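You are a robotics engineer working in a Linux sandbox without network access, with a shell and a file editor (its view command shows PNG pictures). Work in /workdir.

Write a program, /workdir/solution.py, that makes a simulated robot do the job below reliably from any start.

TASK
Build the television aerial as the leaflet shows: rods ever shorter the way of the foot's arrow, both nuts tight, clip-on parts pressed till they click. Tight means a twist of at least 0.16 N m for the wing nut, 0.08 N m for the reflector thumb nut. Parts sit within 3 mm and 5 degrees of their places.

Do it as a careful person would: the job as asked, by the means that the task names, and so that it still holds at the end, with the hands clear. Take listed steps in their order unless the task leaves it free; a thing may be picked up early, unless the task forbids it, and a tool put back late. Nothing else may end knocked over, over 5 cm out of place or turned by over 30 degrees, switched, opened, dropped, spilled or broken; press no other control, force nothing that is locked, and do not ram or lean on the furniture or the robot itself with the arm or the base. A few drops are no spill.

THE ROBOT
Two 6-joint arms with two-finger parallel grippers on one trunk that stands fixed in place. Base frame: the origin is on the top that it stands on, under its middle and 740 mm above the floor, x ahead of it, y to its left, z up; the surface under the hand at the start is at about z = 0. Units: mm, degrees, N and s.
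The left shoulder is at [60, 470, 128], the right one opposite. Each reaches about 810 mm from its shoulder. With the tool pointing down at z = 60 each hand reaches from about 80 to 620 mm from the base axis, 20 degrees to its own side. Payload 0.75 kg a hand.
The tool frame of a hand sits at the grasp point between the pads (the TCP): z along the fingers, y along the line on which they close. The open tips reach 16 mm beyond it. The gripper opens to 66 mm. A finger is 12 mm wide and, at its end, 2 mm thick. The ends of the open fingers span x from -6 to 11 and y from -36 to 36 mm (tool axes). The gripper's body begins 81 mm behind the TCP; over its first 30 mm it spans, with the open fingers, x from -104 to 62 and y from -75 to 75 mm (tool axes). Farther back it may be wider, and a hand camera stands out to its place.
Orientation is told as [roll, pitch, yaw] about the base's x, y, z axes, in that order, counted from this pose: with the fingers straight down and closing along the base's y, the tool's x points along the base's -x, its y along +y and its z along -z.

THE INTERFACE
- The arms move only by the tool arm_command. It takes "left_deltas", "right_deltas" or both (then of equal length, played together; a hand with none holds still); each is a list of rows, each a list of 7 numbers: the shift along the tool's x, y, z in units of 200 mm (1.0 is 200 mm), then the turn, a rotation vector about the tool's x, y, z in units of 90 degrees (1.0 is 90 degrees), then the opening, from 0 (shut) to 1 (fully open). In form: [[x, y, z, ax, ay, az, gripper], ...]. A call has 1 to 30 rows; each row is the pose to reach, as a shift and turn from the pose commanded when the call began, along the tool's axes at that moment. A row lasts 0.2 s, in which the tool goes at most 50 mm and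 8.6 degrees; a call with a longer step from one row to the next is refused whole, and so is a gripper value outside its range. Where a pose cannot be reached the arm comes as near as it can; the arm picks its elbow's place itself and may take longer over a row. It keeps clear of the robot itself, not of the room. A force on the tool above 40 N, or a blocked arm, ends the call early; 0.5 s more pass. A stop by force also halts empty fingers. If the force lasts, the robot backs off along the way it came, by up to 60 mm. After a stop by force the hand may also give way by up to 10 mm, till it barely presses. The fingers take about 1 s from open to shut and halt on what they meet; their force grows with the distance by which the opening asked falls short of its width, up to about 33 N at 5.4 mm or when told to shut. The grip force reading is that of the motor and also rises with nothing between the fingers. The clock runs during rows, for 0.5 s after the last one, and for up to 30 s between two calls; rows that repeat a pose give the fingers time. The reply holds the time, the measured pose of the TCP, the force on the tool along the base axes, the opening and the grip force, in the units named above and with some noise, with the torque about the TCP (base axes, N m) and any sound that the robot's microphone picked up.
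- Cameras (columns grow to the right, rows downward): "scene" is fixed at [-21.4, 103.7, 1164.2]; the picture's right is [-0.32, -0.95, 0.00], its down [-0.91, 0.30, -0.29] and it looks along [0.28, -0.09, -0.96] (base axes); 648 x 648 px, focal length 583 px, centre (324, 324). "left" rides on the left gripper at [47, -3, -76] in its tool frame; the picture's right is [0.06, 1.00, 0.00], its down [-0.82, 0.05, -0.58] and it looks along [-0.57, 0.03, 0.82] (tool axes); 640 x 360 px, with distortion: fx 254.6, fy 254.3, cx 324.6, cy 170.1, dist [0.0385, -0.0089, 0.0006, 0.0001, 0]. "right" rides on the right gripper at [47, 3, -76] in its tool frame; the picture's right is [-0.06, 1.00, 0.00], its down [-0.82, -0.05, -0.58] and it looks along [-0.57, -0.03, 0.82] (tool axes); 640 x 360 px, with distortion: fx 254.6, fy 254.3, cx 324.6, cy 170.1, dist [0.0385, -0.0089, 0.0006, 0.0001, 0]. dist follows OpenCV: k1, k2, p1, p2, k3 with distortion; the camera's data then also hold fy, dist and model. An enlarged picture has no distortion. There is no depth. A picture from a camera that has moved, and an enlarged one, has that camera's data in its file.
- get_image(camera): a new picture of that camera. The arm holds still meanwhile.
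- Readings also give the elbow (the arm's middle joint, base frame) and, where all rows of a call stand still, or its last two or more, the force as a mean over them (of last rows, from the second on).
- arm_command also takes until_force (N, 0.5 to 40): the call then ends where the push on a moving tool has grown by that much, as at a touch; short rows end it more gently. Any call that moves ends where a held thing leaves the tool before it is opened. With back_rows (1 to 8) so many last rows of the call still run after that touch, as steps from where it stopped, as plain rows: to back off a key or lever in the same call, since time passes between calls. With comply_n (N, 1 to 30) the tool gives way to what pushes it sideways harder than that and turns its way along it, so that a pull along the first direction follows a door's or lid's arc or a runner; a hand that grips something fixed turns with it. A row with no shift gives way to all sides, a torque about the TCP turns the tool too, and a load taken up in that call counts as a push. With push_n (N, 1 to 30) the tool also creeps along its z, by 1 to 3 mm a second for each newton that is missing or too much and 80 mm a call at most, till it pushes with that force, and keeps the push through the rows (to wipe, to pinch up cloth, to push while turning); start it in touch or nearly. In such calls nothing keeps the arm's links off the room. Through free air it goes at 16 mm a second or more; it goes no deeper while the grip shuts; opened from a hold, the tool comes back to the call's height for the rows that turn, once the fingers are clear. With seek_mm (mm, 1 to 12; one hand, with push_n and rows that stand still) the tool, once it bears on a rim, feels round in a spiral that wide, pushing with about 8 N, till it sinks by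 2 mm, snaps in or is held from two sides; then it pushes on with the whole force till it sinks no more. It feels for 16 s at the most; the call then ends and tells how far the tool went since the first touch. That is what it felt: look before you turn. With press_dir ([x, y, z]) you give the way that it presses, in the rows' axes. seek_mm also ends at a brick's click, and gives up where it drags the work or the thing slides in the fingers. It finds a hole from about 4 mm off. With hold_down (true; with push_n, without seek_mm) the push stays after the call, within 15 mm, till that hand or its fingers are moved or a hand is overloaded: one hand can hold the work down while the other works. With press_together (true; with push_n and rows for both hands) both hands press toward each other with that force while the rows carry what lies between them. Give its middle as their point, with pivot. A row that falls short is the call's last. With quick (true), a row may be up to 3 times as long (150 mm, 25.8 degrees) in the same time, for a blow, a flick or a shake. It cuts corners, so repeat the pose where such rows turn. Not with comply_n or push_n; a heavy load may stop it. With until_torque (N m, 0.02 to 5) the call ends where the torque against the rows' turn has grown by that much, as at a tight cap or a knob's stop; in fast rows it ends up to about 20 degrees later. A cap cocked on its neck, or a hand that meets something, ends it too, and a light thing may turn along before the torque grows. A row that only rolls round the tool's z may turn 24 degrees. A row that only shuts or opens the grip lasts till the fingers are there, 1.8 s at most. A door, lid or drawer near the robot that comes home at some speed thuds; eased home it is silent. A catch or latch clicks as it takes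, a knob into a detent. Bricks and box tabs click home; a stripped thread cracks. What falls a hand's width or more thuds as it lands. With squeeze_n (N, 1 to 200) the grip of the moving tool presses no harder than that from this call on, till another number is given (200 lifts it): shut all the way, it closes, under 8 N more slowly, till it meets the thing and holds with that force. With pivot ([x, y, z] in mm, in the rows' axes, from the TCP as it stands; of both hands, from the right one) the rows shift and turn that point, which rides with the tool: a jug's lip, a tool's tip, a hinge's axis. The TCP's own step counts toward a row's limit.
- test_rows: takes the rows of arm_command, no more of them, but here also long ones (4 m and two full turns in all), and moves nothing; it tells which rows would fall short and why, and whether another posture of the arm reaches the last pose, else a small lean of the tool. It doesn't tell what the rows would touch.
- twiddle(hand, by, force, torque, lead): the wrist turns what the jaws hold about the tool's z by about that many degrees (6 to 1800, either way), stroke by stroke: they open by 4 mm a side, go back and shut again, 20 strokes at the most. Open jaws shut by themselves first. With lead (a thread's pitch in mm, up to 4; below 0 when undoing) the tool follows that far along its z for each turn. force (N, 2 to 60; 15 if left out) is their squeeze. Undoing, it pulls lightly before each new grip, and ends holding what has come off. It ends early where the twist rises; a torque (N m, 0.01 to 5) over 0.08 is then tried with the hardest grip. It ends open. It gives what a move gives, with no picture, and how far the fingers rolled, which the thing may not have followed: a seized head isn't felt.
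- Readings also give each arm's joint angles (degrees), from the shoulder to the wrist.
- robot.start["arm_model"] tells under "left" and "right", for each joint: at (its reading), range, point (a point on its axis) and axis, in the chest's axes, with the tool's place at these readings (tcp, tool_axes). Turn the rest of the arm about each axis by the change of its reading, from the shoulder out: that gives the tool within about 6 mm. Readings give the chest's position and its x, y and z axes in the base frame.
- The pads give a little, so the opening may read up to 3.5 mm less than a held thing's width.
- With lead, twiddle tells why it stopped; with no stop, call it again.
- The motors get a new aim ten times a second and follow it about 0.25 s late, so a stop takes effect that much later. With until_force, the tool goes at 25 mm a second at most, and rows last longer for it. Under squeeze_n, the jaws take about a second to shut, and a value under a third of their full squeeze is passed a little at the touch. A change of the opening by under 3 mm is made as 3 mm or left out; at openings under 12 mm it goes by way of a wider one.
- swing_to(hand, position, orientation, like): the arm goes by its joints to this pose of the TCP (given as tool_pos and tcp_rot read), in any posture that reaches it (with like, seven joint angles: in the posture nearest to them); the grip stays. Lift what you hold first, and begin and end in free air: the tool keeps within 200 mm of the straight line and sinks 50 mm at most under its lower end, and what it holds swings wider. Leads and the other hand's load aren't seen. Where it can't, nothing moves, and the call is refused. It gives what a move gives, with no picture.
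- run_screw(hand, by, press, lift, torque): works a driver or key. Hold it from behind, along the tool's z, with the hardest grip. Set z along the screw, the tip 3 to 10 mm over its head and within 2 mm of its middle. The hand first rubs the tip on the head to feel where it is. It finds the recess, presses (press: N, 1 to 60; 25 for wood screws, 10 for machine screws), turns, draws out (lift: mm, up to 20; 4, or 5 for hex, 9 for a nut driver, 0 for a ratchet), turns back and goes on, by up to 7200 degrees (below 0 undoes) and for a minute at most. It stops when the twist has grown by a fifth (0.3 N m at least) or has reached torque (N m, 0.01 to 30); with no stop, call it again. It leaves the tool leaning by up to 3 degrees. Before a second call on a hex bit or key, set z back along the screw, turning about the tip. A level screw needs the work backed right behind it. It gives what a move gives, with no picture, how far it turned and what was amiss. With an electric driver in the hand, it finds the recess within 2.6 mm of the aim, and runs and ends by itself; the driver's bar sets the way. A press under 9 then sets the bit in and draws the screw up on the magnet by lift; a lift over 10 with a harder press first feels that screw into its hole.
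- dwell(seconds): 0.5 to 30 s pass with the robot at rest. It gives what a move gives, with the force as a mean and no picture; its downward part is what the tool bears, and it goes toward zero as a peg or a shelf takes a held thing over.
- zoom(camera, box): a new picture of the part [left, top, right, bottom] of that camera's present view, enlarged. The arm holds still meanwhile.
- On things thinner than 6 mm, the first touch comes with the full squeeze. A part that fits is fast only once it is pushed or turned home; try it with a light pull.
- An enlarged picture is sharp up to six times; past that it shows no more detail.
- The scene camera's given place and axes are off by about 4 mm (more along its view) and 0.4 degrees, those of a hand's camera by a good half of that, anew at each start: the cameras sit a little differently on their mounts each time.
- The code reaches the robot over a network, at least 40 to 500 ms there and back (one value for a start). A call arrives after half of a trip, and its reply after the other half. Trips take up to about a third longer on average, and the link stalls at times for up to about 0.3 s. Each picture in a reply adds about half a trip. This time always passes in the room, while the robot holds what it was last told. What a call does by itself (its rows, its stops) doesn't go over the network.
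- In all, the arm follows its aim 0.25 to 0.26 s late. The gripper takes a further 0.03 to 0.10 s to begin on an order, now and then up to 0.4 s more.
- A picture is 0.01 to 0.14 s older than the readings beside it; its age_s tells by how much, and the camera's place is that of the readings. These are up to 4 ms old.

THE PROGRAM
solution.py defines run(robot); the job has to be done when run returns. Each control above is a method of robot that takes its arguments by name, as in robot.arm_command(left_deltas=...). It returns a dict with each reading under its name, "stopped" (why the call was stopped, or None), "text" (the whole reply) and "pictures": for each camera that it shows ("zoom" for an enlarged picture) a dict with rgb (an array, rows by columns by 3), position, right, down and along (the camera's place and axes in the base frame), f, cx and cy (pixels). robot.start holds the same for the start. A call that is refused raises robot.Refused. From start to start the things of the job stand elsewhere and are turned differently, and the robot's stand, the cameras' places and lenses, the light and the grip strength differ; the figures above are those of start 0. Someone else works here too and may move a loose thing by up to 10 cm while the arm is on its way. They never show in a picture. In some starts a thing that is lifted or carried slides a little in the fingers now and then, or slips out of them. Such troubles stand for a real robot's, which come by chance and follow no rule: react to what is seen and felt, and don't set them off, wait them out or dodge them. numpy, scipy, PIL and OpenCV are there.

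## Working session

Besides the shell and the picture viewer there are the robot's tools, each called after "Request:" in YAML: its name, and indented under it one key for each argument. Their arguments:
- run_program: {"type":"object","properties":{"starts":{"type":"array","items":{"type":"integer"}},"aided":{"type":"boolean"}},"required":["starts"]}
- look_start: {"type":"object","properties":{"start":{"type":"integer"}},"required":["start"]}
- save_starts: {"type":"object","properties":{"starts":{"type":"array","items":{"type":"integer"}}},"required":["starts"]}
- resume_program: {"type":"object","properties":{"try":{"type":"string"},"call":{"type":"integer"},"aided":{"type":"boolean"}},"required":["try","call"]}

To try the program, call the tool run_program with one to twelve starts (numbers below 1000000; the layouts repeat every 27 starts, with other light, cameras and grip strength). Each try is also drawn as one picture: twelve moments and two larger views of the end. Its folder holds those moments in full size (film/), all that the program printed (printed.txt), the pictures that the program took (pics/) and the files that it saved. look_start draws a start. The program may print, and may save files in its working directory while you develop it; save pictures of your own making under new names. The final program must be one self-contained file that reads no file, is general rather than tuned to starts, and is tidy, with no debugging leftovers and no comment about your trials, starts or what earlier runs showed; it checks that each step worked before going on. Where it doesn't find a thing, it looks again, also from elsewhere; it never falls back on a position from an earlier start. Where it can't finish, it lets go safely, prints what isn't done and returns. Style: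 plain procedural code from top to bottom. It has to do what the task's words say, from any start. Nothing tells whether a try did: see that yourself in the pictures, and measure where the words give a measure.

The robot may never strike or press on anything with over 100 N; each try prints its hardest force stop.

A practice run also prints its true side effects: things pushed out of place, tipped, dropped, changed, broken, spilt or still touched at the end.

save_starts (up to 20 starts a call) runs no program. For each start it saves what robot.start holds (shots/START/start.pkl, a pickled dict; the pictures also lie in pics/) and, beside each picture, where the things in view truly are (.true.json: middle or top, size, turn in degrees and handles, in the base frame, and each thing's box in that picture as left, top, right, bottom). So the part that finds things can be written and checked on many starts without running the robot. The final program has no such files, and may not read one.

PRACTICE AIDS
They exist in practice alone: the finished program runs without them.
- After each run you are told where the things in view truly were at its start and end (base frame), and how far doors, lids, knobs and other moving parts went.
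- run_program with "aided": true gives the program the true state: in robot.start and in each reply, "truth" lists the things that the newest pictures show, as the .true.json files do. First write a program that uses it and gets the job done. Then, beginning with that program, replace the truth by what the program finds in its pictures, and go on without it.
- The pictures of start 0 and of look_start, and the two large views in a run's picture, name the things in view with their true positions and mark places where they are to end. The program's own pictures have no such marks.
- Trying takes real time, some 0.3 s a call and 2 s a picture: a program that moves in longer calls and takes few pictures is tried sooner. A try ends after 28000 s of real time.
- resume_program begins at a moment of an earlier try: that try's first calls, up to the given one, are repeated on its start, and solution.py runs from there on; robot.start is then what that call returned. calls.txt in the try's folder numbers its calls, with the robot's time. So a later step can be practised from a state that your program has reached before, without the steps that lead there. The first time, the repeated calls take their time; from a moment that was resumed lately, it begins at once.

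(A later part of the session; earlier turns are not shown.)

```bash
cd /workdir && cat src/75_survey* src/80_plan*
```

```text
# ---------------------------------------------------------------- the survey: what lies where, and how the arms truly stand

REJECTED = []   # (name, place) of what looked like a part from afar, but was none


def look_for(views, names):
    """Searches the views for the parts; those found go into the world. A view tells the "area" that it shows."""
    levels = [(view, level_view(view, *view["area"], 1.0 if view["camera"] is SCENE else 0.7))
              for view in views if "area" in view]
    for name in names:
        known, spots, chosen = [body for other, body in WORLD.items() if other != name], [], []
        for view, level in levels:
            spots += [(strength, view, spot) for strength, spot in seeds(dict(level, free=free_pixels(level, known)), name, 4)]
        for _, view, spot in sorted(spots, key=lambda s: -s[0]):
            if (sum(np.linalg.norm(spot - other) < 20 for _, other in chosen) < 2
                    and not any(name == other and np.linalg.norm((spot - place)[:2]) < 25 for other, place in REJECTED)):
                chosen.append((view, spot))
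        for batch in (chosen[:2], chosen[2:4], chosen[4:8]):
            body = recognise(views, name, batch, known)
            if body and body["shown"] > 0.45 and body["score"] > max(0.86, WORLD.get(name, {}).get("score", 0)):
                WORLD[name] = body
                if body["score"] > 1.05:
                    break
    if "foot" in names and "foot" in WORLD:
        T = WORLD["foot"]["T"]
        WORLD["foot"]["T"] = pose([*T[:2, 3], 8], frame(T[:3, 3], T[:3, 1], EZ)[:3, :3])


def missing():
    return [name for name in LOOKS if name not in WORLD]


def register(view, degrees):
    """Finds the pose of a hand's camera, which may be off by so many degrees, from the known things."""
    camera, bodies, results = view["camera"], standing(), []
    start = camera["T"]
    for roll in range(-degrees, degrees + 1, 2):
        camera["T"] = start @ pose(R=rot(EZ, roll))
        outlines = [outline(view, body, bodies, 60) for body in bodies]
        pixels, normals = (np.vstack([o[k] for o in outlines]) for k in (1, 2))
        if len(pixels) < 30:
            continue
        right, down = np.degrees(best_shift(view, pixels, normals, (0.03 + 0.024 * degrees) * view["f"]) / (1.15 * view["f"]))
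        camera["T"] = camera["T"] @ pose(R=rot(EY, -right) @ rot(EX, down))
        ties = [tie(None, camera, 1.5 * degrees, degrees / 2, start)]
        information, _ = fit([view], bodies, [camera], ties, rounds=(14, 10, 6, 3), most=80)
        share = sum(b["matched"] * b["seen"] for b in bodies) / (30 + sum(b["seen"] for b in bodies))
        results.append((share, camera["T"], np.linalg.inv(information) + np.diag([1.5] * 3 + [np.radians(0.3)] * 3) ** 2))
    share, camera["T"], camera["doubt"] = max(results, key=lambda result: result[0], default=(0, start, None))
    return share > 0.45


def expected(camera):
    """Where a hand's camera stands, going by the arm's joints."""
    arm = ARM[camera["hand"]]
    return modelled_pose(camera["hand"], camera["q"], arm["model"]) @ arm["mount"]


def mount_from(view):
    """Where the camera sits on its hand, going by the fingertips in its view."""
    arm, camera = ARM[view["camera"]["hand"]], view["camera"]
    tool = {"T": camera["T"] @ inv(arm["mount"])}
    tips = finger_bodies(tool["T"], arm["width"], FINGERTIPS)
    ties = [tie(None, tool, 3, 0.3)] + [tie(tool, tip, (0.01, 0.05, 0.01), 0.01) for tip in tips]
    fit([dict(view, blind=())], tips, [tool] + tips, ties, rounds=(22, 12, 6, 3))
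    return inv(tool["T"]) @ camera["T"]


def fit_model(hand):
    """Fits the arm's errors to the camera poses that have been measured."""
    arm = ARM[hand]
    qs = np.array([camera["q"] for camera in arm["samples"]])
    seen = np.array([inv(camera["T"]) for camera in arm["samples"]])
    slack = np.diag([0.7] * 3 + [np.radians(0.12)] * 3) ** 2
    weights = np.array([np.linalg.inv(np.linalg.cholesky(camera["doubt"] + slack)) for camera in arm["samples"]])

    def misfit(scaled):
        errors = seen @ modelled_pose(hand, qs, scaled * MODEL_SPREAD) @ arm["mount"]
        errors = np.hstack([errors[:, :3, 3], Rotation.from_matrix(errors[:, :3, :3]).as_rotvec()])
        return np.r_[np.einsum("nij,nj->ni", weights, errors).ravel(), scaled]

    arm["model"] = least_squares(misfit, arm["model"] / MODEL_SPREAD, loss="soft_l1", f_scale=2.0).x * MODEL_SPREAD
    update_pose(hand)


def adjust_all(views):
    """Fits all cameras and all things to all the views at once, and the arms to the cameras."""
    cameras = list({id(view["camera"]): view["camera"] for view in views if view["camera"] is not SCENE}.values())
    bodies = standing()
    for camera in cameras:
        if gap(camera["T"], expected(camera))[0] > 4:
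            camera["T"] = expected(camera)
    ties = [tie(None, camera, 2, 0.5, expected(camera)) for camera in cameras] + [tie(None, SCENE, 5, 0.5)]
    for name, body in WORLD.items():
        flat = {"board": (0.01, 0.01), "tray": (3, 1), "leaflet": (5, 1), "foot": (3, 1)}.get(name)
        ties.append(tie(None, body, (flat[0], flat[0], 0.02), (0.02, 0.02, flat[1])) if flat else rest_tie(body))
    information, _ = fit(views, bodies, cameras + [SCENE] + bodies, ties, rounds=(7, 3), most=150)
    doubts = np.linalg.inv(information)
    for i, camera in enumerate(cameras):
        camera["doubt"] = doubts[6 * i:6 * i + 6, 6 * i:6 * i + 6]
    for hand in {camera["hand"] for camera in cameras}:
        fit_model(hand)


def complete(views):
    """Brings all views into agreement, drops what they do not bear out and looks for what is missing."""
    for _ in range(2):
        adjust_all(views)
        for name in LOOKS:
            if name in WORLD and WORLD[name]["matched"] < 0.62:
                del WORLD[name]
        if missing():
            look_for(views, missing())
    adjust_all(views)


def arrow_shows(views, T):
    """How much brighter than its plate the foot is where it has its arrow, if it lies at T."""
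    points, ratios = apply(T, np.array([(x, y, 13.0) for y in (0, 18) for x in (56, 65, 74, 83, 89)])), []
    for view in views:
        local = apply(inv(view["camera"]["T"]), points)
        pixels = np.int32(project(view, local))
        seen = np.all((pixels > 0) & (pixels < view["size"]), 1)
        seen &= in_sight(view["camera"]["T"][:3, 3], points, standing() + blind(view))
        bright = np.zeros(len(points))
        bright[seen] = view["image"][pixels[seen, 1], pixels[seen, 0]].mean(1) + 12
        ratios += [on / beside for on, beside in bright.reshape(2, -1).T if on and beside]
    return np.median(ratios or [1])


def heed_arrow(views):
    """Makes sure which way round the foot lies."""
    foot = WORLD["foot"]
    foot["T"] = max(foot["T"], foot["T"] @ pose(R=rot(EZ, 180)), key=lambda T: arrow_shows(views, T))
    if arrow_shows(views, foot["T"]) < 1.25:
        raise Trouble("the foot's arrow is not to be seen")


def learn_from(view):
    """Uses a hand's wide view to know the arm better. Tells whether it was of use."""
    camera = view["camera"]
    arm = ARM[camera["hand"]]
    if not (len(arm["samples"]) > 1 and register(view, 2) or register(view, 4 if len(arm["samples"]) > 2 else 8)):
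        return False
    arm["samples"].append(camera)
    fit_model(camera["hand"])
    return True


def scan_aims(hand):
    """Spots spread over the hand's half of the bench, first those with most known things round them."""
    board, s = WORLD["board"]["T"][:3, 3], -SIDE[hand]
    aims = [np.array([x, y, 10.0]) for x, y in ((board[0] + 25, board[1] + 70 * s), (board[0] + 50, board[1] + 300 * s),
                                                (board[0] + 40, board[1] + 430 * s), (190, 300 * s), (200, 60 * s))]
    return sorted(aims, key=lambda aim: -min(3, sum(np.linalg.norm(middle(b) - aim) < 170 for b in standing("board"))))


def survey():
    """Finds the things on the bench and calibrates both arms."""
    picture = RIG["robot"].start["pictures"]["scene"]
    SCENE.update(picture=picture, T=camera_pose(picture))
    for hand in HANDS:
        rest(hand)
    views = [scene_view()]
    find_fixtures(views[0])
    look_for(views, missing())
    for hand in HANDS:
        mounts = []
        for aim in scan_aims(hand):
            if go_and_look(hand, aim):
                camera = hand_camera(hand)
                wide, close = hand_view(camera), dict(hand_view(camera, aim, 260), area=(aim - 230, aim + 230))
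                mounts.append(mount_from(close))
                ARM[hand]["mount"] = mounts[np.argmin([sum(gap(a, b)[0] for b in mounts) for a in mounts])]
                wide["blind"] = close["blind"] = blind_spots(camera)
                if learn_from(wide):
                    views += [wide, close]
        rest(hand)
        if len(ARM[hand]["samples"]) < 3:
            raise Trouble(f"the {hand} camera does not see enough of the bench")
    complete(views)
    if "foot" not in WORLD:
        raise Trouble("the foot is not to be found")
    heed_arrow(views)
    WORLD["foot"]["group"] = "aerial"


# ---------------------------------------------------------------- planning how a part is taken, turned and brought

FITTED = ["foot"]   # what has been built so far; each of its parts knows its "seat" on the one under it
LEANS = np.arange(0, 360, 10)
ALL_ROUND = [rot(EZ, angle) @ EX for angle in range(0, 180, 30)]
# A pinch: the point between the pads, the way they close, the width there, how far the tips reach past the point,
# and the most that the hand may lean when the part is fitted in this hold.
PINCHES = {"mast": [((0, 0, 60), EX, 20, 6, 60), ((0, 0, 45), EX, 20, 6, 60), ((0, 0, 60), EY, 20, 6, -1),
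                    ((0, 0, 97), EY, 22, 4, 30)],
           "boom": [((0, 0, -4.5), EY, 15, 3.5, 30)] + [((x, 0, -7.5), EZ, 15, 4, 95) for x in (-75, 64)],
           "clamp": [((0, 0, -2), EY, 22, 3.5, 30), ((0, 0, -1), EX, 30, 3, -1)]
           + [((0, y, z), EX, 30, 2, -1) for y in (-9, 9) for z in (-4.5, 0)] + [((x, 0, -1), EY, 22, 2, -1) for x in (-9, 9)],
           "wing nut": [((0, 0, 5.5), EY, 13.8, 3.5, 0), ((0, 0, 7), EY, 13.8, 1.5, -1)]
           + [((0, 0, 12.5), rot(EZ, roll) @ EX, 35.5, bite, -1) for roll in (-16, -8, 0, 8, 16) for bite in (3.3, 4.4, 5.5)]
           + [((0, 0, z), EX, 35.5, 1.5, -1) for z in (9, 12.5)] + [((0, 0, 7), EZ, 14, bite, -1) for bite in (3.3, 1, -1.5)]
           + [((0, 0, 3), rot(EZ, yaw) @ EY, 13.8, 2, -1) for yaw in (-40, -20, 20, 40)],
           "reflector": [((-34, 0, 78), EX, 12, 8, 20), ((-34, 0, 63), EY, 14.6, 4, 60), ((-10, 0, -3), EY, 22, 4, 40)],
           "thumb nut": [((0, 0, z), axis, 16.1, bite, most) for axis in ALL_ROUND
                         for z, bite, most in ((9.5, 3, 30), (7.5, 1.5, -1))]
           + [((0, 0, 7), EZ, 14, bite, -1) for bite in (3, -2)],
           "dipole": [((0, 0, 17), EX, 38, 6, 30), ((0, 0, 19.5), EY, 44, 3, -1), ((0, 0, -6), EY, 21.9, 3, -1)],
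           "balun": [((0, 0, z), axis, 9.4, bite, most) for axis in ALL_ROUND for z, bite, most in ((22, 4, 30), (18, 2.5, -1))],
           "lid": [((0, 0, z), axis, width, bite, most) for axis, width in ((EX, 43.1), (EY, 49.1))
                   for z, bite, most in ((-1, 3, 30), (0.5, 2, -1), (-4.5, 2, -1))],
           "cap": [((0, 0, z), axis, 16, bite, most) for axis in ALL_ROUND for z, bite, most in ((9.5, 4, 30), (7, 2.5, -1))]
           + [((0, 0, 8.5), EZ, 17, bite, -1) for bite in (4, -2)],
           **{colour: [((0, 0, 8), EX, 14, 4, 20)] + [((x, 0, z), EY, 21.9, 2.5, -1) for x in (-5, 5) for z in (-5.5, -4.2, -2.5)]
              for colour in RODS}}
# The ways in which a part may be put down, and by how many degrees it may be off them when it is let go.
RESTS = {"mast": ([ON_SIDE, ON_SIDE.T], 0), "boom": ([UPRIGHT], 0), "clamp": ([UPRIGHT, ON_SIDE, ON_SIDE.T], 10),
         "wing nut": ([UPRIGHT] + [ON_SIDE @ rot(EZ, roll) for roll in (-12, 12)], 20),
         "reflector": ([UPRIGHT], 0), "thumb nut": ([UPRIGHT, ON_SIDE], 10), "dipole": ([UPRIGHT, ON_END, ON_END.T], 0),
         "balun": ([UPRIGHT], 40), "lid": ([UPRIGHT, ON_SIDE, ON_END], 0), "cap": ([UPRIGHT, ON_SIDE], 20),
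         **{colour: ([UPRIGHT, ON_END, ON_END.T], 10) for colour in RODS}}
HOLDS = {}                                # name -> all the ways to hold that part
SHUNNED = {name: [] for name in STEPS}    # name -> the holds that have been tried on it without getting it anywhere


def place_of(name, turn=0):
    parent, place = STEPS[name][:2]
    return (WORLD[parent]["T"] if parent in FITTED else place_of(parent)) @ pose(place, rot(EZ, turn))


def places_of(name):
    return [place_of(name, turn) for turn in range(0, 360, STEPS[name][2])]


def planned(name):
    return body_at(place_of(name), SHAPES[name])


def stand_off(tool):
    """How far back along its fingers a hand begins and ends a grasp: less up on the aerial, where the arms are stretched."""
    return np.where(tool[..., 2, 3] > 120, 22.0, 45.0)


def drawn_back(tool, share=1.0):
    out = tool.copy()
    out[..., :3, 3] -= share * stand_off(tool)[..., None] * tool[..., :3, 2]
    return out


def holds_of(name):
    """Every pinch at every lean and either way round, for each hand; "T" is the tool's pose in the part's frame."""
    if name not in HOLDS:
        part, holds = [body_at(np.eye(4), SHAPES[name])], []
        for (point, axis, width, bite, most), sign, lean in itertools.product(PINCHES[name], (1, -1), LEANS):
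            along = rot(axis, lean) @ (EY if axis[2] else -EZ)
            T = frame(point, sign * axis, along) @ pose(bite * EZ - PAD)
            clear = all(clearance(finger_bodies(T @ pose(-back * EZ), width + 5), part, 1) >= 1 for back in (0, 8, 20))
            tips = np.array([T @ (x, s * (width / 2 + 3), PAD[2] + 0.3, 1) for x in (-2, 9.3) for s in (1, -1)])
            holds.append({"T": T, "tips": tips, "width": width,
                          "clear": clear and clearance([body_at(T, PALM)], part, 4) >= 4,
                          "fits": -along[2] >= np.cos(np.radians(max(most, 0) + 1)) and most >= 0})
        HOLDS[name] = [dict(hold, hand=hand) for hand in HANDS for hold in holds]
    return HOLDS[name]


def reach_costs(name, poses, rise=20):
    """For each pose of the part and each hold, how awkward that is; infinite out of reach or too near the bench."""
    if len(poses) > 24:
        return np.vstack([reach_costs(name, poses[i:i + 24], rise) for i in range(0, len(poses), 24)])
    holds = holds_of(name)
    costs = np.full((len(poses), len(holds)), np.inf)
    for hand in HANDS:
        index = np.array([i for i, hold in enumerate(holds) if hold["clear"] and hold["hand"] == hand])
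        tools = poses[:, None] @ np.array([holds[i]["T"] for i in index])
        rows, columns = np.nonzero(tools[..., 2, 2] < 0.1)
        tools = tools[rows, columns]
        room = joint_room(joints_for(hand, np.array([tools, drawn_back(tools), shifted(tools, rise * EZ)]))).min(0)
        palm = (tools[:, 2, :3] @ PALM["corners"].T).min(1) + tools[:, 2, 3]
        tips = (np.array([holds[i]["tips"] for i in index])[columns] @ poses[rows, :3].transpose(0, 2, 1)).reshape(-1, 3)
        tip = (tips[:, 2] - support_height(tips)).reshape(len(rows), -1).min(1) if len(rows) else 0
        cost = (1.2 * np.arccos(np.minimum(-tools[:, 2, 2], 1)) + 0.15 * np.maximum(12 - room, 0)
                + 0.1 * np.maximum(25 - palm, 0) + 1.5 * np.abs(tools[:, 2, 1]))
        good = (room > 0.5) & (palm > 9) & (tip > 0.6)
        costs[rows[good], index[columns[good]]] = cost[good]
    return costs


def finger_room(name, T, hold, obstacles):
    """How far each finger can stand off the part at T while the hand comes and goes; None if it cannot."""
    hand, tool, part = hold["hand"], T @ hold["T"], [body_at(T, SHAPES[name])]
    if hand_fits(hand, tool, hold["width"], obstacles, 0.6, 5):
        for room in (6, 4, 2.5):
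            width = hold["width"] + 2 * room
            way_in = (hand_fits(hand, drawn_back(tool, t), width, obstacles, 0.6 + 4 * t, 5) for t in (0, 0.2, 0.4, 0.7, 1))
            if all(way_in) and clearance(finger_bodies(tool, width), part, 1) >= 1:
                return room
    return None


def way_out(name, T, hold, obstacles):
    """The shift that takes the held part from T into free air: straight up, or else up and back along the fingers."""
    hand, tool, shape = hold["hand"], T @ hold["T"], SHAPES[name]
    under = [WORLD["board"], WORLD["tray"]] + [WORLD[n] for n in FITTED if clearance([body_at(T, shape)], [WORLD[n]], 2) < 2]
    above = [body for body in obstacles if not any(body is other for other in under)]
    for shift, things in ((40 * EZ, above), (22 * EZ - 35 * tool[:3, 2], obstacles), (6 * EZ - 50 * tool[:3, 2], obstacles)):
        end, load = shifted(tool, shift), [body_at(shifted(T, shift), shape)]
        if (all(clearance([body_at(shifted(T, t * shift), shape)], things, 0) > -0.7 for t in np.linspace(0.1, 0.9, 9))
                and clearance(load, obstacles + link_bodies(hand, joints_for(hand, end)), 4) >= 4
                and all(hand_fits(hand, shifted(tool, t * shift), hold["width"], obstacles, 3 * t, 5) for t in (0.3, 0.6, 1))):
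            return shift
    return None


def stop_at(name, T, hold, obstacles, fitting=False):
    """How the hand takes or leaves the part at T in this hold, and what that adds to the cost; None if it cannot."""
    room = finger_room(name, T, hold, obstacles)
    out = room and (EZ if fitting else way_out(name, T, hold, obstacles))
    if out is None:
        return None
    return {"T": T, "hold": hold, "opening": hold["width"] + 2 * room, "out": out,
            "cost": {6: 0, 4: 0.3, 2.5: 1}[room] + 0.5 * (1 - unit(out)[2])}


def allowed(stop):
    """Whether the robot itself lets the hand go to the stop."""
    if "allowed" not in stop:
        tool = stop["T"] @ stop["hold"]["T"]
        stop["allowed"] = guard_allows(stop["hold"]["hand"], tool, stand_off(tool))
    return stop["allowed"]


def awkwardness(name, obstacles):
    """The cost of the easiest way to take the part as it lies; infinite if there is none."""
    T, best = WORLD[name]["T"], np.inf
    costs = reach_costs(name, T[None])[0]
    for i in np.argsort(costs):
        if costs[i] < best - 0.1 and (stop := stop_at(name, T, holds_of(name)[i], obstacles)) and allowed(stop):
            best = min(best, costs[i] + stop["cost"])
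    return best


def loose_near(body, reach, *but):
    """The loose parts within reach of the body, the nearest first."""
    gaps = {name: clearance([WORLD[name]], [body], reach) for name in STEPS if name in WORLD and name not in [*FITTED, *but]}
    return sorted((name for name in gaps if gaps[name] < reach), key=gaps.get)


def in_the_way(name, waiting):
    """The loose parts that had better go before this one is taken."""
    near, now = loose_near(WORLD[name], 70, name, *waiting), awkwardness(name, standing(name) + fixtures())
    enough = max(awkwardness(name, standing(name, *near) + fixtures()) + 1, 2) if near and now > 2 else now
    if now <= enough:
        return []
    for other in near[::-1]:
        fewer = [n for n in near if n != other]
        near = fewer if awkwardness(name, standing(name, *fewer) + fixtures()) <= enough else near
    return sorted(near, key=lambda other: awkwardness(other, standing(other) + fixtures()))


def shut_in_by(name):
    """The later parts that would be hard to get at once this one is fitted."""
    others, lasting = [], standing(*(n for n in STEPS if n not in FITTED)) + fixtures()
    for other in loose_near(planned(name), 170, name):
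        then = awkwardness(other, lasting + [planned(name)])
        if then > 1.5 and then > awkwardness(other, lasting) + 0.3:
            others.append(other)
    return others


def free_spots(name, avoided):
    """Spots of the bench with much room round them: some for both hands and some on each side."""
    grid = np.array([(x, y, 0.0) for x in range(110, 481, 15) for y in range(-510, 511, 15)])
    ring = 22 * np.array([rot(EZ, angle) @ EX for angle in range(0, 360, 45)])
    heights = support_height((grid[:, None] + ring).reshape(-1, 3)).reshape(len(grid), -1)
    grid[:, 2] = heights[:, 0]
    points = np.vstack([apply(b["T"], b["shape"]["probes"]) for b in standing(name) + robot_stands() + avoided])
    points = points[(points[:, 2] > 10) & (points[:, 2] < 250)]
    room = np.minimum(cKDTree(points[:, :2]).query(grid[:, :2])[0], 130) * (np.ptp(heights, axis=1) < 1)
    reach = np.array([np.linalg.norm((grid - SHOULDER[hand])[:, :2], axis=1) for hand in HANDS])
    spots = []
    for worth in (room - np.maximum(reach.max(0) - 490, 0), *(room - 0.4 * np.abs(r - 380) for r in reach)):
        for _ in range(3):
            spots.append(grid[np.argmax(worth)])
            worth[np.linalg.norm(grid - spots[-1], axis=1) < 60] = -np.inf
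    return spots


def bench_poses(name, avoided=()):
    """Poses in which the part can be put down on free spots; one way is that in which it lies now."""
    shape, rests, now, poses = SHAPES[name], RESTS[name][0], WORLD[name]["T"][:3, :3], []
    rests = rests + [now] * all(rest[2] @ now[2] < 0.97 for rest in rests)
    for spot, rest, yaw in itertools.product(free_spots(name, list(avoided)), rests, range(0, 360, 30)):
        R = rot(EZ, yaw) @ rest
        T = pose(spot - R @ (shape["centre"] if name != "reflector" else [-15, 0, 0]), R)
        T[2, 3] += spot[2] - lowest(body_at(T, shape))
        poses.append(T)
    return poses


def lies_free(name, T, obstacles):
    """Whether the part can be put down at T, clear of all else and on one level."""
    points = apply(T, SHAPES[name]["probes"])
    low = points[points[:, 2] < points[:, 2].min() + 12]
    return (np.ptp(support_height(low)) < 1 and clearance([body_at(shifted(T, 2 * EZ), SHAPES[name])], obstacles, 1) >= 1
            and clearance([body_at(shifted(T, 12 * EZ), SHAPES[name])], obstacles, 10) >= 10)


def best_legs(costs, first_goal, slack):
    """The cheapest way from pose 0 to a goal, as legs (from pose, hold, to pose, hold that the hand stands as there)."""
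    to_go = np.where(np.arange(len(costs)) >= first_goal, 0.0, np.inf)
    holds, rounds = np.arange(costs.shape[1]), []
    for _ in range(4):
        options = costs + to_go[:, None]
        options[0] = np.inf
        ends, value, stands = options.argmin(0), options.min(0), holds.copy()
        on_bench = options[:first_goal].argmin(0), options[:first_goal].min(0)
        for steps in range(-slack // 10, slack // 10 + 1):
            other = holds - holds % len(LEANS) + (holds + steps) % len(LEANS)
            better = on_bench[1][other] + 0.25 * steps ** 2 < value
            ends[better], stands[better] = on_bench[0][other][better], other[better]
            value[better] = on_bench[1][other][better] + 0.25 * steps ** 2
        totals = costs[:first_goal] + value
        to_go = np.r_[totals.min(1) + 3, to_go[first_goal:]]
        rounds.append((totals.argmin(1), ends, stands))
    legs, at = [], 0
    while np.isfinite(to_go[0]) and at < first_goal:
        best, ends, stands = rounds.pop()
        legs.append((at, best[at], ends[best[at]], stands[best[at]]))
        at = legs[-1][2]
    return legs


def first_leg(name, goals, fitting):
    """The first leg of the best way to bring the part to one of the goals, by way of the bench if need be; or None."""
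    holds, obstacles = holds_of(name), standing(name) + fixtures()
    for direct in (True, False):
        poses = np.array([WORLD[name]["T"], *([] if direct else bench_poses(name)), *goals])
        costs, first_goal, stops = reach_costs(name, poses), len(poses) - len(goals), {}
        np.add.at(costs[0], SHUNNED[name], 0.7)
        if fitting:
            costs[first_goal:] = np.where([hold["fits"] for hold in holds],
                                          2 * reach_costs(name, poses[first_goal:], STEPS[name][3] + 14), np.inf)
        while legs := best_legs(costs, first_goal, RESTS[name][1]):
            visits = [stop for leg in legs for stop in (leg[:2], leg[2:])]
            unchecked = [stop for stop in visits if stop not in stops]
            if not unchecked:
                barred = next((stop for stop in visits if not allowed(stops[stop])), None)
                if barred is None:
                    return {"index": legs[0][1], "from": stops[visits[0]], "to": stops[visits[1]], "last": len(legs) == 1}
                costs[barred] = np.inf
            for at, hold in dict.fromkeys(unchecked):
                at_place = fitting and at >= first_goal
                if at > 0 and not at_place and not lies_free(name, poses[at], obstacles):
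                    costs[at] = np.inf
                    break
                stop = stops[at, hold] = stop_at(name, poses[at], holds[hold], obstacles, at_place)
                costs[at, hold] += stop["cost"] if stop else np.inf
    return None


def plan(name, fitting):
    """The first leg of the way to the part's place, or else to a spot well out of the way; or None."""
    for hand in HANDS:
        forget_trim(hand)
    if not fitting:
        return first_leg(name, bench_poses(name, [WORLD[name], *(planned(n) for n in STEPS if n not in FITTED)]), False)
    leg = first_leg(name, places_of(name), True)
    if leg is None and name == "boom" and "seat" not in WORLD[name]:
        # A boom on its side may have to be laid on the mast the wrong way round, to be taken from above there.
        return first_leg(name, [place_of(name, 180)], True)
    return leg
```

```bash
cd /workdir && cat src/85_measure* src/88_handle*
```

```text
# ---------------------------------------------------------------- measuring from close by

def shows(view, body):
    local = apply(inv(view["camera"]["T"]), middle(body))
    off = np.abs(project(view, local) - view["size"] / 2) - view["size"] / 2
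    return local[2] < body["shape"]["radius"] or off.max() * local[2] < 1.3 * body["shape"]["radius"] * view["f"]


def unknowns(cameras, bodies, loose):
    """The poses that a fit to these cameras' views may change, and what is known of them beforehand."""
    held, nodes, ties = [arm["held"] for arm in ARM.values()], [], []
    for hand, camera in cameras.items():
        arm = ARM[hand]
        nodes.append(camera)
        ties.append(tie(None, camera, 1.5, 0.4, expected(camera)))
        if arm["held"]:
            pads = {"T": camera["T"] @ inv(arm["mount"]) @ pose(PAD)}
            nodes += [pads, WORLD[arm["held"]]]
            ties += [tie(camera, pads, (2, 0.5, 2), (2, 6, 2)), tie(pads, nodes[-1], 0.01, 0.01)]
    for name, body in WORLD.items():
        if name == loose:
            ties.append(tie(WORLD[STEPS[name][0]], body, 3, (4, 4, 15), body["seat"]) if name in FITTED else resting_tie(name))
        elif name == "foot":
            ties.append(tie(None, body, (1.0, 1.0, 0.02), (0.02, 0.02, 0.5)))
        elif name in FITTED:
            ties.append(tie(WORLD[STEPS[name][0]], body, 0.3, 1.0 if name == "mast" else 0.6, body["seat"]))
        elif name not in held and any(body is b for b in bodies):
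            ties.append(tie(None, body, 0.8, min(2, 50 / body["shape"]["radius"])))
        else:
            continue
        nodes.append(body)
    return nodes, ties


def supports(matches, cameras, subjects):
    """How well each camera's views bear out each list of bodies that they show."""
    groups = [[m for m in matches if m["view"]["camera"] is camera and any(m["body"] is body for body in bodies)]
              for camera in cameras for bodies in subjects]
    return [support(group) for group in groups if sum(len(m["weight"]) for m in group) > 50] or [0.0]


def observe(views, loose=None, search=0.0):
    """Corrects the hands' poses and grips by the views, and the pose of one loose part; with both hands' views, the aerial's too.

    The last view of each hand is a wide one. Gives the weakest support of these things."""
    cameras = {view["camera"]["hand"]: view["camera"] for view in views}
    wide = list({view["camera"]["hand"]: view for view in views}.values())
    bodies = [body for body in WORLD.values() if any(shows(view, body) for view in views)]
    subjects = [[WORLD[name]] for name in (loose, *(ARM[hand]["held"] for hand in cameras)) if name]
    subjects += [[WORLD[name] for name in FITTED if name != loose]] * (len(cameras) == 2)
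    nodes, ties = unknowns(cameras, bodies, loose)
    starts, results = [dict(node) for node in nodes], []
    for stages in ([(views, search)], [(wide, 4), (views, 1.5)], [(views, 0 if search else 3)], [(wide, 12), (views, 3)]):
        for node, start in zip(nodes, starts):
            node["T"] = start["T"]
        for some, reach in stages:
            _, matches = fit(some, bodies, nodes, ties, WORLD.values(), reach, rounds=(12, 7, 4, 3), most=500)
        shares = supports(matches, cameras.values(), subjects)
        results.append((np.mean(shares) + 0.5 * support(matches), min(shares), [dict(node) for node in nodes]))
        if min(shares) > 0.7:
            break
    _, weakest, ends = max(results, key=lambda result: result[0])
    for node, start, end in zip(nodes, starts, ends):
        node.update(end)
        if "shape" in node and not any(node is body for group in subjects for body in group):
            node["T"] = start["T"]
    if loose and len(cameras) == 1:
        body = WORLD[loose]
        body["T"] = max(body["T"], laid_down(body["T"], body["shape"], views[0]["camera"]["T"][:3, 3], 25), key=lambda T: T[2, 3])
    for hand, camera in cameras.items():
        arm = ARM[hand]
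        tool = camera["T"] @ inv(arm["mount"])
        arm["trim"] = tool @ inv(modelled_pose(hand, arm["q"], arm["model"]))
        if arm["held"]:
            arm["grip"] = inv(tool) @ WORLD[arm["held"]]["T"]
        update_pose(hand)
        if weakest < 0.5 and not arm["held"]:
            POOR_EYES.append(camera["T"][:3, 3])
    return weakest


def resting_tie(name):
    """A part that lies nearly flat on one level lies quite flat there."""
    body = WORLD[name]
    T, upward = body["T"], np.argmax(np.abs(body["T"][2, :3]))
    axis, points = T[:3, upward] * np.sign(T[2, upward]), apply(T, body["shape"]["probes"])
    ground = support_height(points[points[:, 2] < points[:, 2].min() + 9])
    if name == "mast" or axis[2] < np.cos(np.radians(8 if body["shape"]["radius"] < 60 else 2)) or np.ptp(ground) > 1:
        return rest_tie(body)
    flat = pose(middle(body), rot(np.cross(axis, EZ), np.degrees(np.arccos(min(axis[2], 1))))) @ pose(-middle(body)) @ T
    rise = ground[0] - lowest(body_at(flat, body["shape"]))
    if abs(rise) >= 3:
        return rest_tie(body)
    up = np.arange(3) == upward
    return tie(None, body, np.where(up, 0.4, 6), np.where(up, 10, 0.5), shifted(flat, rise * EZ))


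def part_views(camera, body):
    """Enlarged views that cover the part, and last a wide one."""
    shape = body["shape"]
    length = shape["high"] - shape["low"]
    count = int(length.max() / 110) + 1
    steps = (np.arange(count) - (count - 1) / 2)[:, None] * np.eye(3)[np.argmax(length)] * length.max() / count
    size = np.linalg.norm(length) + 25 if count == 1 else 130
    aims = [aim for aim in apply(body["T"], shape["centre"] + steps) if unit(apply(inv(camera["T"]), aim))[2] > 0.62]
    return [hand_view(camera, aim, size) for aim in aims] + [hand_view(camera, middle(body), max(260, 2.3 * shape["radius"]))]


def like_before(name, T, before):
    """Of the poses in which the part looks as at T, the nearest to the one before; a round one has its x axis level."""
    turn = 180 if name == "wing nut" else STEPS[name][2] if name in STEPS else 360
    if name in ROUND:
        x = np.cross(T[:3, 2], EZ) if abs(T[2, 2]) < 0.9 else before[:3, 0]
        T = frame(T[:3, 3], np.cross(T[:3, 2], x), T[:3, 2])
    return min((T @ pose(R=rot(EZ, angle)) for angle in range(0, 360, max(turn, 180))), key=lambda twin: gap(twin, before)[1])


def face(name):
    """Brings a free hand's camera to where it sees a loose part well. Gives that hand, or None."""
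    body = WORLD[name]
    aim, far = middle(body), 170 + 0.45 * body["shape"]["radius"]
    points = apply(body["T"], body["shape"]["probes"][::1 + len(body["shape"]["probes"]) // 50])
    for distances, elevations, margin in (((far, far + 50), (65, 50), 30),
                                          ((far - 35, far + 20, far + 110), (85, 68, 50, 35), 14)):
        for hand in sorted(HANDS, key=lambda hand: np.linalg.norm(aim - SHOULDER[hand])):
            if go_and_look(hand, aim, distances, elevations, points, margin):
                return hand
    return None


def inspect(name):
    """Looks from close by at where a loose part is thought to lie. Tells whether it may be there."""
    body, known, hand = WORLD[name], standing(name), face(name)
    if hand is None:
        return True
    aim, before, views = middle(body), body["T"], part_views(hand_camera(hand), body)
    whole, small = views[0] if len(views) == 2 else views[-1], body["shape"]["radius"] < 50
    observe(views, name, search=4)
    if name == "boom":
        body["T"] = best_twin(views[:-1], body, known)
        observe(views, name)
    if name != "boom" or body["support"] < 0.6:
        first = dict(body)
        found = recognise([whole], name, [(whole, apply(before, LOOKS[name][1]))], known, also=[before, body["T"]])
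        body["T"] = found["T"]
        observe(views, name)
        if first["support"] > body["support"] + (0.12 if small else -0.03):
            body.update(first)
        enough = 0.75 if name == "clamp" else 0.64 if small else 0.5
        if body["support"] < (0.8 if found["colour"] < 0.25 < found["shown"] else enough):
            del WORLD[name]
            look_for([dict(views[-1], area=(aim - 170, aim + 170))], [name])
            return False
    body["T"] = like_before(name, body["T"], before)
    body.pop("score", None)
    return True


def in_doubt(names):
    """Those of the parts that have not been found, or only so faintly that they may be some other small shiny thing."""
    return [name for name in names if name not in WORLD or name in ("clamp", "wing nut") and WORLD[name].get("score", 2) < 1.03]


def search(names):
    """Looks all over the bench for those of the parts that are in doubt: with the fixed camera, and then with the hands'."""
    if in_doubt(names):
        for hand in HANDS:
            rest(hand)
        look_for([scene_view()], in_doubt(names))
    for x, y in itertools.product((60, 230, 400), range(-680, 600, 170)):
        hand, aim = "left" if y > 0 else "right", np.array([x, y, 10.0])
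        if in_doubt(names) and go_and_look(hand, aim, (250, 320), (75, 55)):
            look_for([dict(hand_view(hand_camera(hand), aim, 260), area=(aim - 200, aim + 200))], in_doubt(names))


def follow_aerial(view):
    """Finds what has been built again, as one rigid thing that may have been pushed along the bench."""
    parts, foot, results = [WORLD[name] for name in FITTED], WORLD["foot"], []
    before = foot["T"]
    for yaw, search in ((0, 0), (0, 30), (-5, 30), (5, 30), (-10, 30), (10, 30)):
        foot["T"] = before @ pose(R=rot(EZ, yaw))
        for name in FITTED[1:]:
            WORLD[name]["T"] = WORLD[STEPS[name][0]]["T"] @ WORLD[name]["seat"]
        ties = [tie(None, foot, (30, 30, 0.02), (0.02, 0.02, 8))] + [tie(foot, part, 0.05, 0.05) for part in parts[1:]]
        fit([view], parts, parts if search else [], ties, WORLD.values(), search, rounds=(9, 6, 3) if search else (3,))
        share = sum(part["matched"] * part["seen"] for part in parts) / (1 + sum(part["seen"] for part in parts))
        results.append((share - 0.1 * bool(search), [part["T"] for part in parts]))
    for part, T in zip(parts, max(results, key=lambda result: result[0])[1]):
        part["T"] = T


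def take_stock():
    """Checks with the fixed camera that all things lie as they are thought to, and looks for those that do not."""
    for hand in HANDS:
        rest(hand)
    view, unlike = scene_view(), {}
    follow_aerial(view)
    for name in [name for name in STEPS if name in WORLD and "seat" not in WORLD[name]]:
        body = judge([view], name, WORLD[name]["T"], standing(name))
        if body["shown"] > 0.6 and body["edges"] + 0.5 * body["colour"] < 0.75:
            unlike[name] = WORLD.pop(name)
    look_for([view], missing())
    WORLD.update({**unlike, **WORLD})


def locate(name):
    """Makes sure of how a loose part lies now, unless it has just been measured on the aerial."""
    if "seat" in WORLD.get(name, ()):
        return
    for _ in range(8):
        search([name])
        if name not in WORLD:
            break
        place = middle(WORLD[name])
        if inspect(name):
            return
        REJECTED.append((name, place))
    REJECTED.clear()
    if not found_on_aerial(name):
        raise Trouble(f"the {name} is not to be found")


def station(hand, aim, subjects, coming=()):
    """Takes the free hand to where its camera sees the subjects round the aim well, and from aside of the other one."""
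    obstacles = [*WORLD.values(), *fixtures(), *arm_bodies(OTHER[hand]), *coming]
    screens = [*WORLD.values(), *arm_bodies(OTHER[hand])]
    other = unit((ARM[OTHER[hand]]["T"] @ ARM[OTHER[hand]]["mount"])[:3, 3] * [1, 1, 0] - aim * [1, 1, 0])
    groups = [apply(body["T"], body["shape"]["probes"]) for body in subjects]
    groups = [points[np.argsort(np.linalg.norm(points - aim, axis=1))[:90:2]] for points in groups]
    worth, ranked = {}, []
    for order, T in enumerate(viewpoints(hand, aim, (180, 230, 290), (15, 28, 42))):
        eye = (T @ ARM[hand]["mount"])[:3, 3]
        key = tuple(np.round(eye))
        if key not in worth:
            seen = min(in_sight(eye, points, screens).mean() for points in groups)
            aside = 1 - (unit((eye - aim) * [1, 1, 0]) @ other) ** 2
            busy = hidden(np.array([aim + 3 * (aim - eye)]), aim, WORLD["leaflet"], 0)[0]
            worth[key] = ((0.05 + seen) * (0.4 + aside) * (1.4 - unit(eye - aim)[2]) / (100 + np.linalg.norm(eye - aim))
                          * 0.6 ** busy * 0.4 ** letdowns(eye))
        ranked.append((worth[key] / (1 + order / 1000), T))
    ranked.sort(key=lambda entry: -entry[0])
    travel_to_any(hand, (T for _, T in ranked if hand_fits(hand, T, FULL_WIDTH, obstacles, 25, 25)))


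def close_views(aim):
    return [hand_view(camera, aim, size) for camera in map(hand_camera, HANDS) for size in (60, 210)]


# ---------------------------------------------------------------- taking, putting down and fitting

def pad_point(hand):
    return apply(ARM[hand]["T"], PAD)


def grips(hand):
    """Whether the fingers are as far apart as the part is wide."""
    return -6.2 < ARM[hand]["width"] - ARM[hand]["hold"]["width"] < 3


def check_grip(hand):
    if not grips(hand):
        raise Trouble(f"the {ARM[hand]['held']} is not in the fingers")


def skim(hand, tool):
    """Lowers fingertips that are just over the bench till they touch it, so that they get hold of a thin edge that lies on it."""
    height = min(map(lowest, finger_bodies(tool, ARM[hand]["opening"]))) - support_height(pad_point(hand)[None])[0]
    if height < 2.2:
        move(hand, shifted(tool, -(height + 3.0) * EZ), 1.5, free=False)


def pick_up(name, stop):
    """Goes over the part, measures it once more, grips and lifts it, and measures how it sits in the fingers."""
    hold, body, opening = stop["hold"], WORLD[name], stop["opening"]
    hand, before = hold["hand"], body["T"]
    arm, above = ARM[hand], drawn_back(before @ hold["T"])
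    wide = FULL_WIDTH if hand_fits(hand, above, FULL_WIDTH, standing() + fixtures(), 8) else opening
    set_fingers(hand, min(wide, arm["opening"]))
    travel(hand, above)
    set_fingers(hand, wide)
    body.pop("seat", None)
    observe(part_views(hand_camera(hand), body), name, search=4)
    if body["support"] < 0.5 or gap(before, body["T"])[0] > 10:
        body["T"] = before
        raise Trouble(f"the {name} does not lie as it did")
    body["T"] = like_before(name, body["T"], before)
    if clearance(finger_bodies(body["T"] @ hold["T"], opening - 2), standing(name), 0) < -1:
        raise Trouble(f"there is no room for the fingers at the {name}")
    set_fingers(hand, opening)
    arm.update(taken=dict(stop, T=body["T"]), hold=hold, among=opening)
    tool = body["T"] @ hold["T"]
    settle(hand, tool @ pose(-16 * EZ), (2.0, 1.5, 4.0))
    if np.abs(settle(hand, tool, (1.5, 1.5, 1.1), free=False)).max() > 2.8:
        raise Trouble(f"the fingers do not get to the {name}")
    if name == "wing nut" and abs(body["T"][2, 0]) > 0.15:
        skim(hand, tool)
    set_fingers(hand, 0, squeeze_n=SOFT.get(name, 200))
    arm.update(held=name, grip=inv(hold["T"]))
    body.pop("group", None)
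    check_grip(hand)
    move(hand, shifted(tool, stop["out"]), 4.0)
    check_grip(hand)
    camera = hand_camera(hand)
    observe([hand_view(camera, pad_point(hand), size) for size in (60, 220)], search=3)


def farthest_move(hand, shift, pace):
    """Shifts the hand by as much of this as it can reach."""
    ends = [shifted(ARM[hand]["T"], share * shift) for share in np.linspace(1, 0, 9)]
    move(hand, next((T for T in ends if joint_room(joints_for(hand, T)) > -2), ends[-1]), pace)


def let_go(hand, opening):
    """Opens the fingers and draws the hand back along them."""
    arm = ARM[hand]
    arm["held"] = None
    set_fingers(hand, opening, squeeze_n=200)
    arm["among"] = None
    ends = [arm["T"] @ pose(-back * EZ) for back in (45, 35, 28)]
    end = next((T for T in ends if hand_fits(hand, T, opening, standing() + fixtures(), 4)), drawn_back(arm["T"]))
    farthest_move(hand, end[:3, 3] - arm["T"][:3, 3], 5.0)


def put_down(hand, stop):
    """Lowers the held part onto the bench at the stop and lets go."""
    arm, name = ARM[hand], ARM[hand]["held"]
    tool = stop["T"] @ stop["hold"]["T"]
    tool = shifted(tool, EZ * (lowest(body_at(stop["T"], SHAPES[name])) - lowest(body_at(tool @ arm["grip"], SHAPES[name]))))
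    travel(hand, shifted(tool, stop["out"]))
    check_grip(hand)
    move(hand, shifted(tool, -1.5 * EZ), 2.5, free=False)
    WORLD[name]["T"] = stop["T"]
    let_go(hand, stop["opening"])


def fetch(name, fitting, waiting=()):
    """Takes the part, by way of the bench if need be, till it can be brought where it is to go. Gives the stop there.

    Parts that are in its way are put aside first; the waiting ones are those that it is itself in the way of."""
    for _ in range(9):
        locate(name)
        blocking = in_the_way(name, waiting) if len(waiting) < 3 else []
        if blocking:
            put_aside(blocking[0], (*waiting, name))
            continue
        leg = plan(name, fitting)
        if leg is None:
            WORLD[name].pop("seat", None)
            raise Trouble(f"there is no way to take the {name}")
        SHUNNED[name] += [leg["index"] - leg["index"] % len(LEANS) + (leg["index"] + k) % len(LEANS) for k in (-1, 0, 1)]
        pick_up(name, leg["from"])
        if leg["last"]:
            return leg["to"]
        put_down(leg["to"]["hold"]["hand"], leg["to"])
        del SHUNNED[name][-3:]
    raise Trouble(f"the {name} does not come to lie as it should")


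def put_aside(name, waiting=()):
    stop = fetch(name, False, waiting)
    put_down(stop["hold"]["hand"], stop)
    del SHUNNED[name][-3:]
    locate(name)


def empty_hand(hand):
    """After trouble: puts back what is still held, and takes the fingers out from among things."""
    arm, name = ARM[hand], ARM[hand]["held"]
    if name and grips(hand) and not posture_is_free(hand, arm["q"], 4):
        farthest_move(hand, 35 * EZ, 4.0)
    if name and grips(hand):
        put_down(hand, arm["taken"])
    elif name or arm["among"]:
        let_go(hand, max(arm["among"], arm["width"] + 4))
        if name:
            WORLD[name]["T"] = laid_down(WORLD[name]["T"], SHAPES[name], middle(WORLD[name]) + EZ)


def over_place(hand, turn, height):
    """The tool's pose that has the held part so high over its place."""
    arm = ARM[hand]
    return place_of(arm["held"], turn) @ pose(height * EZ) @ inv(arm["grip"])


def offset(name, turn):
    """Where the part is, as seen from its place."""
    return inv(place_of(name, turn)) @ WORLD[name]["T"]


def beside_place(hand, turn):
    """A pose of the tool a little over and beside the place, from which its camera sees where the part is to go."""
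    arm, name = ARM[hand], ARM[hand]["held"]
    parent, _, _, entry = STEPS[name]
    aim, points = apply(place_of(name), entry * EZ), apply(WORLD[parent]["T"], SHAPES[parent]["probes"])
    points = points[np.argsort(np.linalg.norm(points - aim, axis=1))[:120:2]]
    over, obstacles, options = over_place(hand, turn, entry + 14), standing() + fixtures(), []
    for mm, angle in [(0, 0), *itertools.product((14, 26), range(0, 360, 45))]:
        T = shifted(over, mm * rot(EZ, angle) @ EX)
        load = [body_at(T @ arm["grip"], SHAPES[name])]
        if hand_fits(hand, T, arm["width"], obstacles, 7, 9) and clearance(load, obstacles, 7) >= 7:
            seen = seen_share(hand, T, arm["width"], points, load + [WORLD[n] for n in FITTED])
            options.append((seen - mm / 250 - max(12 - joint_room(joints_for(hand, T)), 0) / 20, T))
    return max(options, key=lambda option: option[0], default=(0, over))[1]


def watch(hand, turn):
    """Takes the other hand to where it sees the held part and its place."""
    name = ARM[hand]["held"]
    parent, _, _, entry = STEPS[name]
    seated = over_place(hand, turn, 0)
    coming = finger_bodies(seated, FULL_WIDTH) + [body_at(seated, PALM), body_at(place_of(name, turn), SHAPES[name])]
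    station(OTHER[hand], apply(place_of(name), entry * EZ), [WORLD[name], WORLD[parent]], coming)


def take_aim(hand, turn):
    """Measures with both cameras how the held part stands to its place, and brings it over that."""
    name = ARM[hand]["held"]
    entry = STEPS[name][3]
    for _ in range(5):
        before, aim = ARM[hand]["grip"], (apply(place_of(name), entry * EZ) + apply(WORLD[name]["T"], (entry - 14) * EZ)) / 2
        if observe(close_views(aim), search=5) < 0.5:
            watch(hand, turn)
        elif max(gap(before, ARM[hand]["grip"])) < 2.5:
            break
    else:
        raise Trouble(f"the {name} and its place are not to be made out")
    settle(hand, over_place(hand, turn, entry + 9), (1.5, 1.5, 4))
    check_grip(hand)


def lower_into_place(hand, turn, enough):
    """Lowers the part gently till it is no more than so high over its place, lifting it a little where it catches."""
    name, caught, aside, drift = ARM[hand]["held"], 0, np.zeros(3), np.zeros(3)
    height = entry = STEPS[name][3]
    take_aim(hand, turn)
    while caught < 16:
        move(hand, shifted(over_place(hand, turn, max(height - 7, enough - 6)), aside), 1.5, free=False)
        check_grip(hand)
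        if not enough <= offset(name, turn)[2, 3] <= height - 2.5:
            observe(close_views(apply(place_of(name), entry * EZ)), search=3)
        reached = offset(name, turn)[2, 3]
        if reached < enough:
            return
        if reached > height - 2.5:
            caught += 1
            miss = (WORLD[name]["T"] - place_of(name))[:3, 3] * [1, 1, 0]
            drift = np.clip(drift + 0.4 * (miss - aside - drift), -1.2, 1.2)
            aside = 0.08 * caught * rot(EZ, 137.5 * caught) @ EX - drift
            if caught % 4 == 0 and reached > entry - 4:
                move(hand, over_place(hand, turn, entry + 14), 4.0)
                move(hand, beside_place(hand, turn), 4.0)
                take_aim(hand, turn)
            else:
                move(hand, shifted(over_place(hand, turn, reached + 4), aside), 3.0)
        height = min(reached, height)
    raise Trouble(f"the {name} does not go into its place")
```

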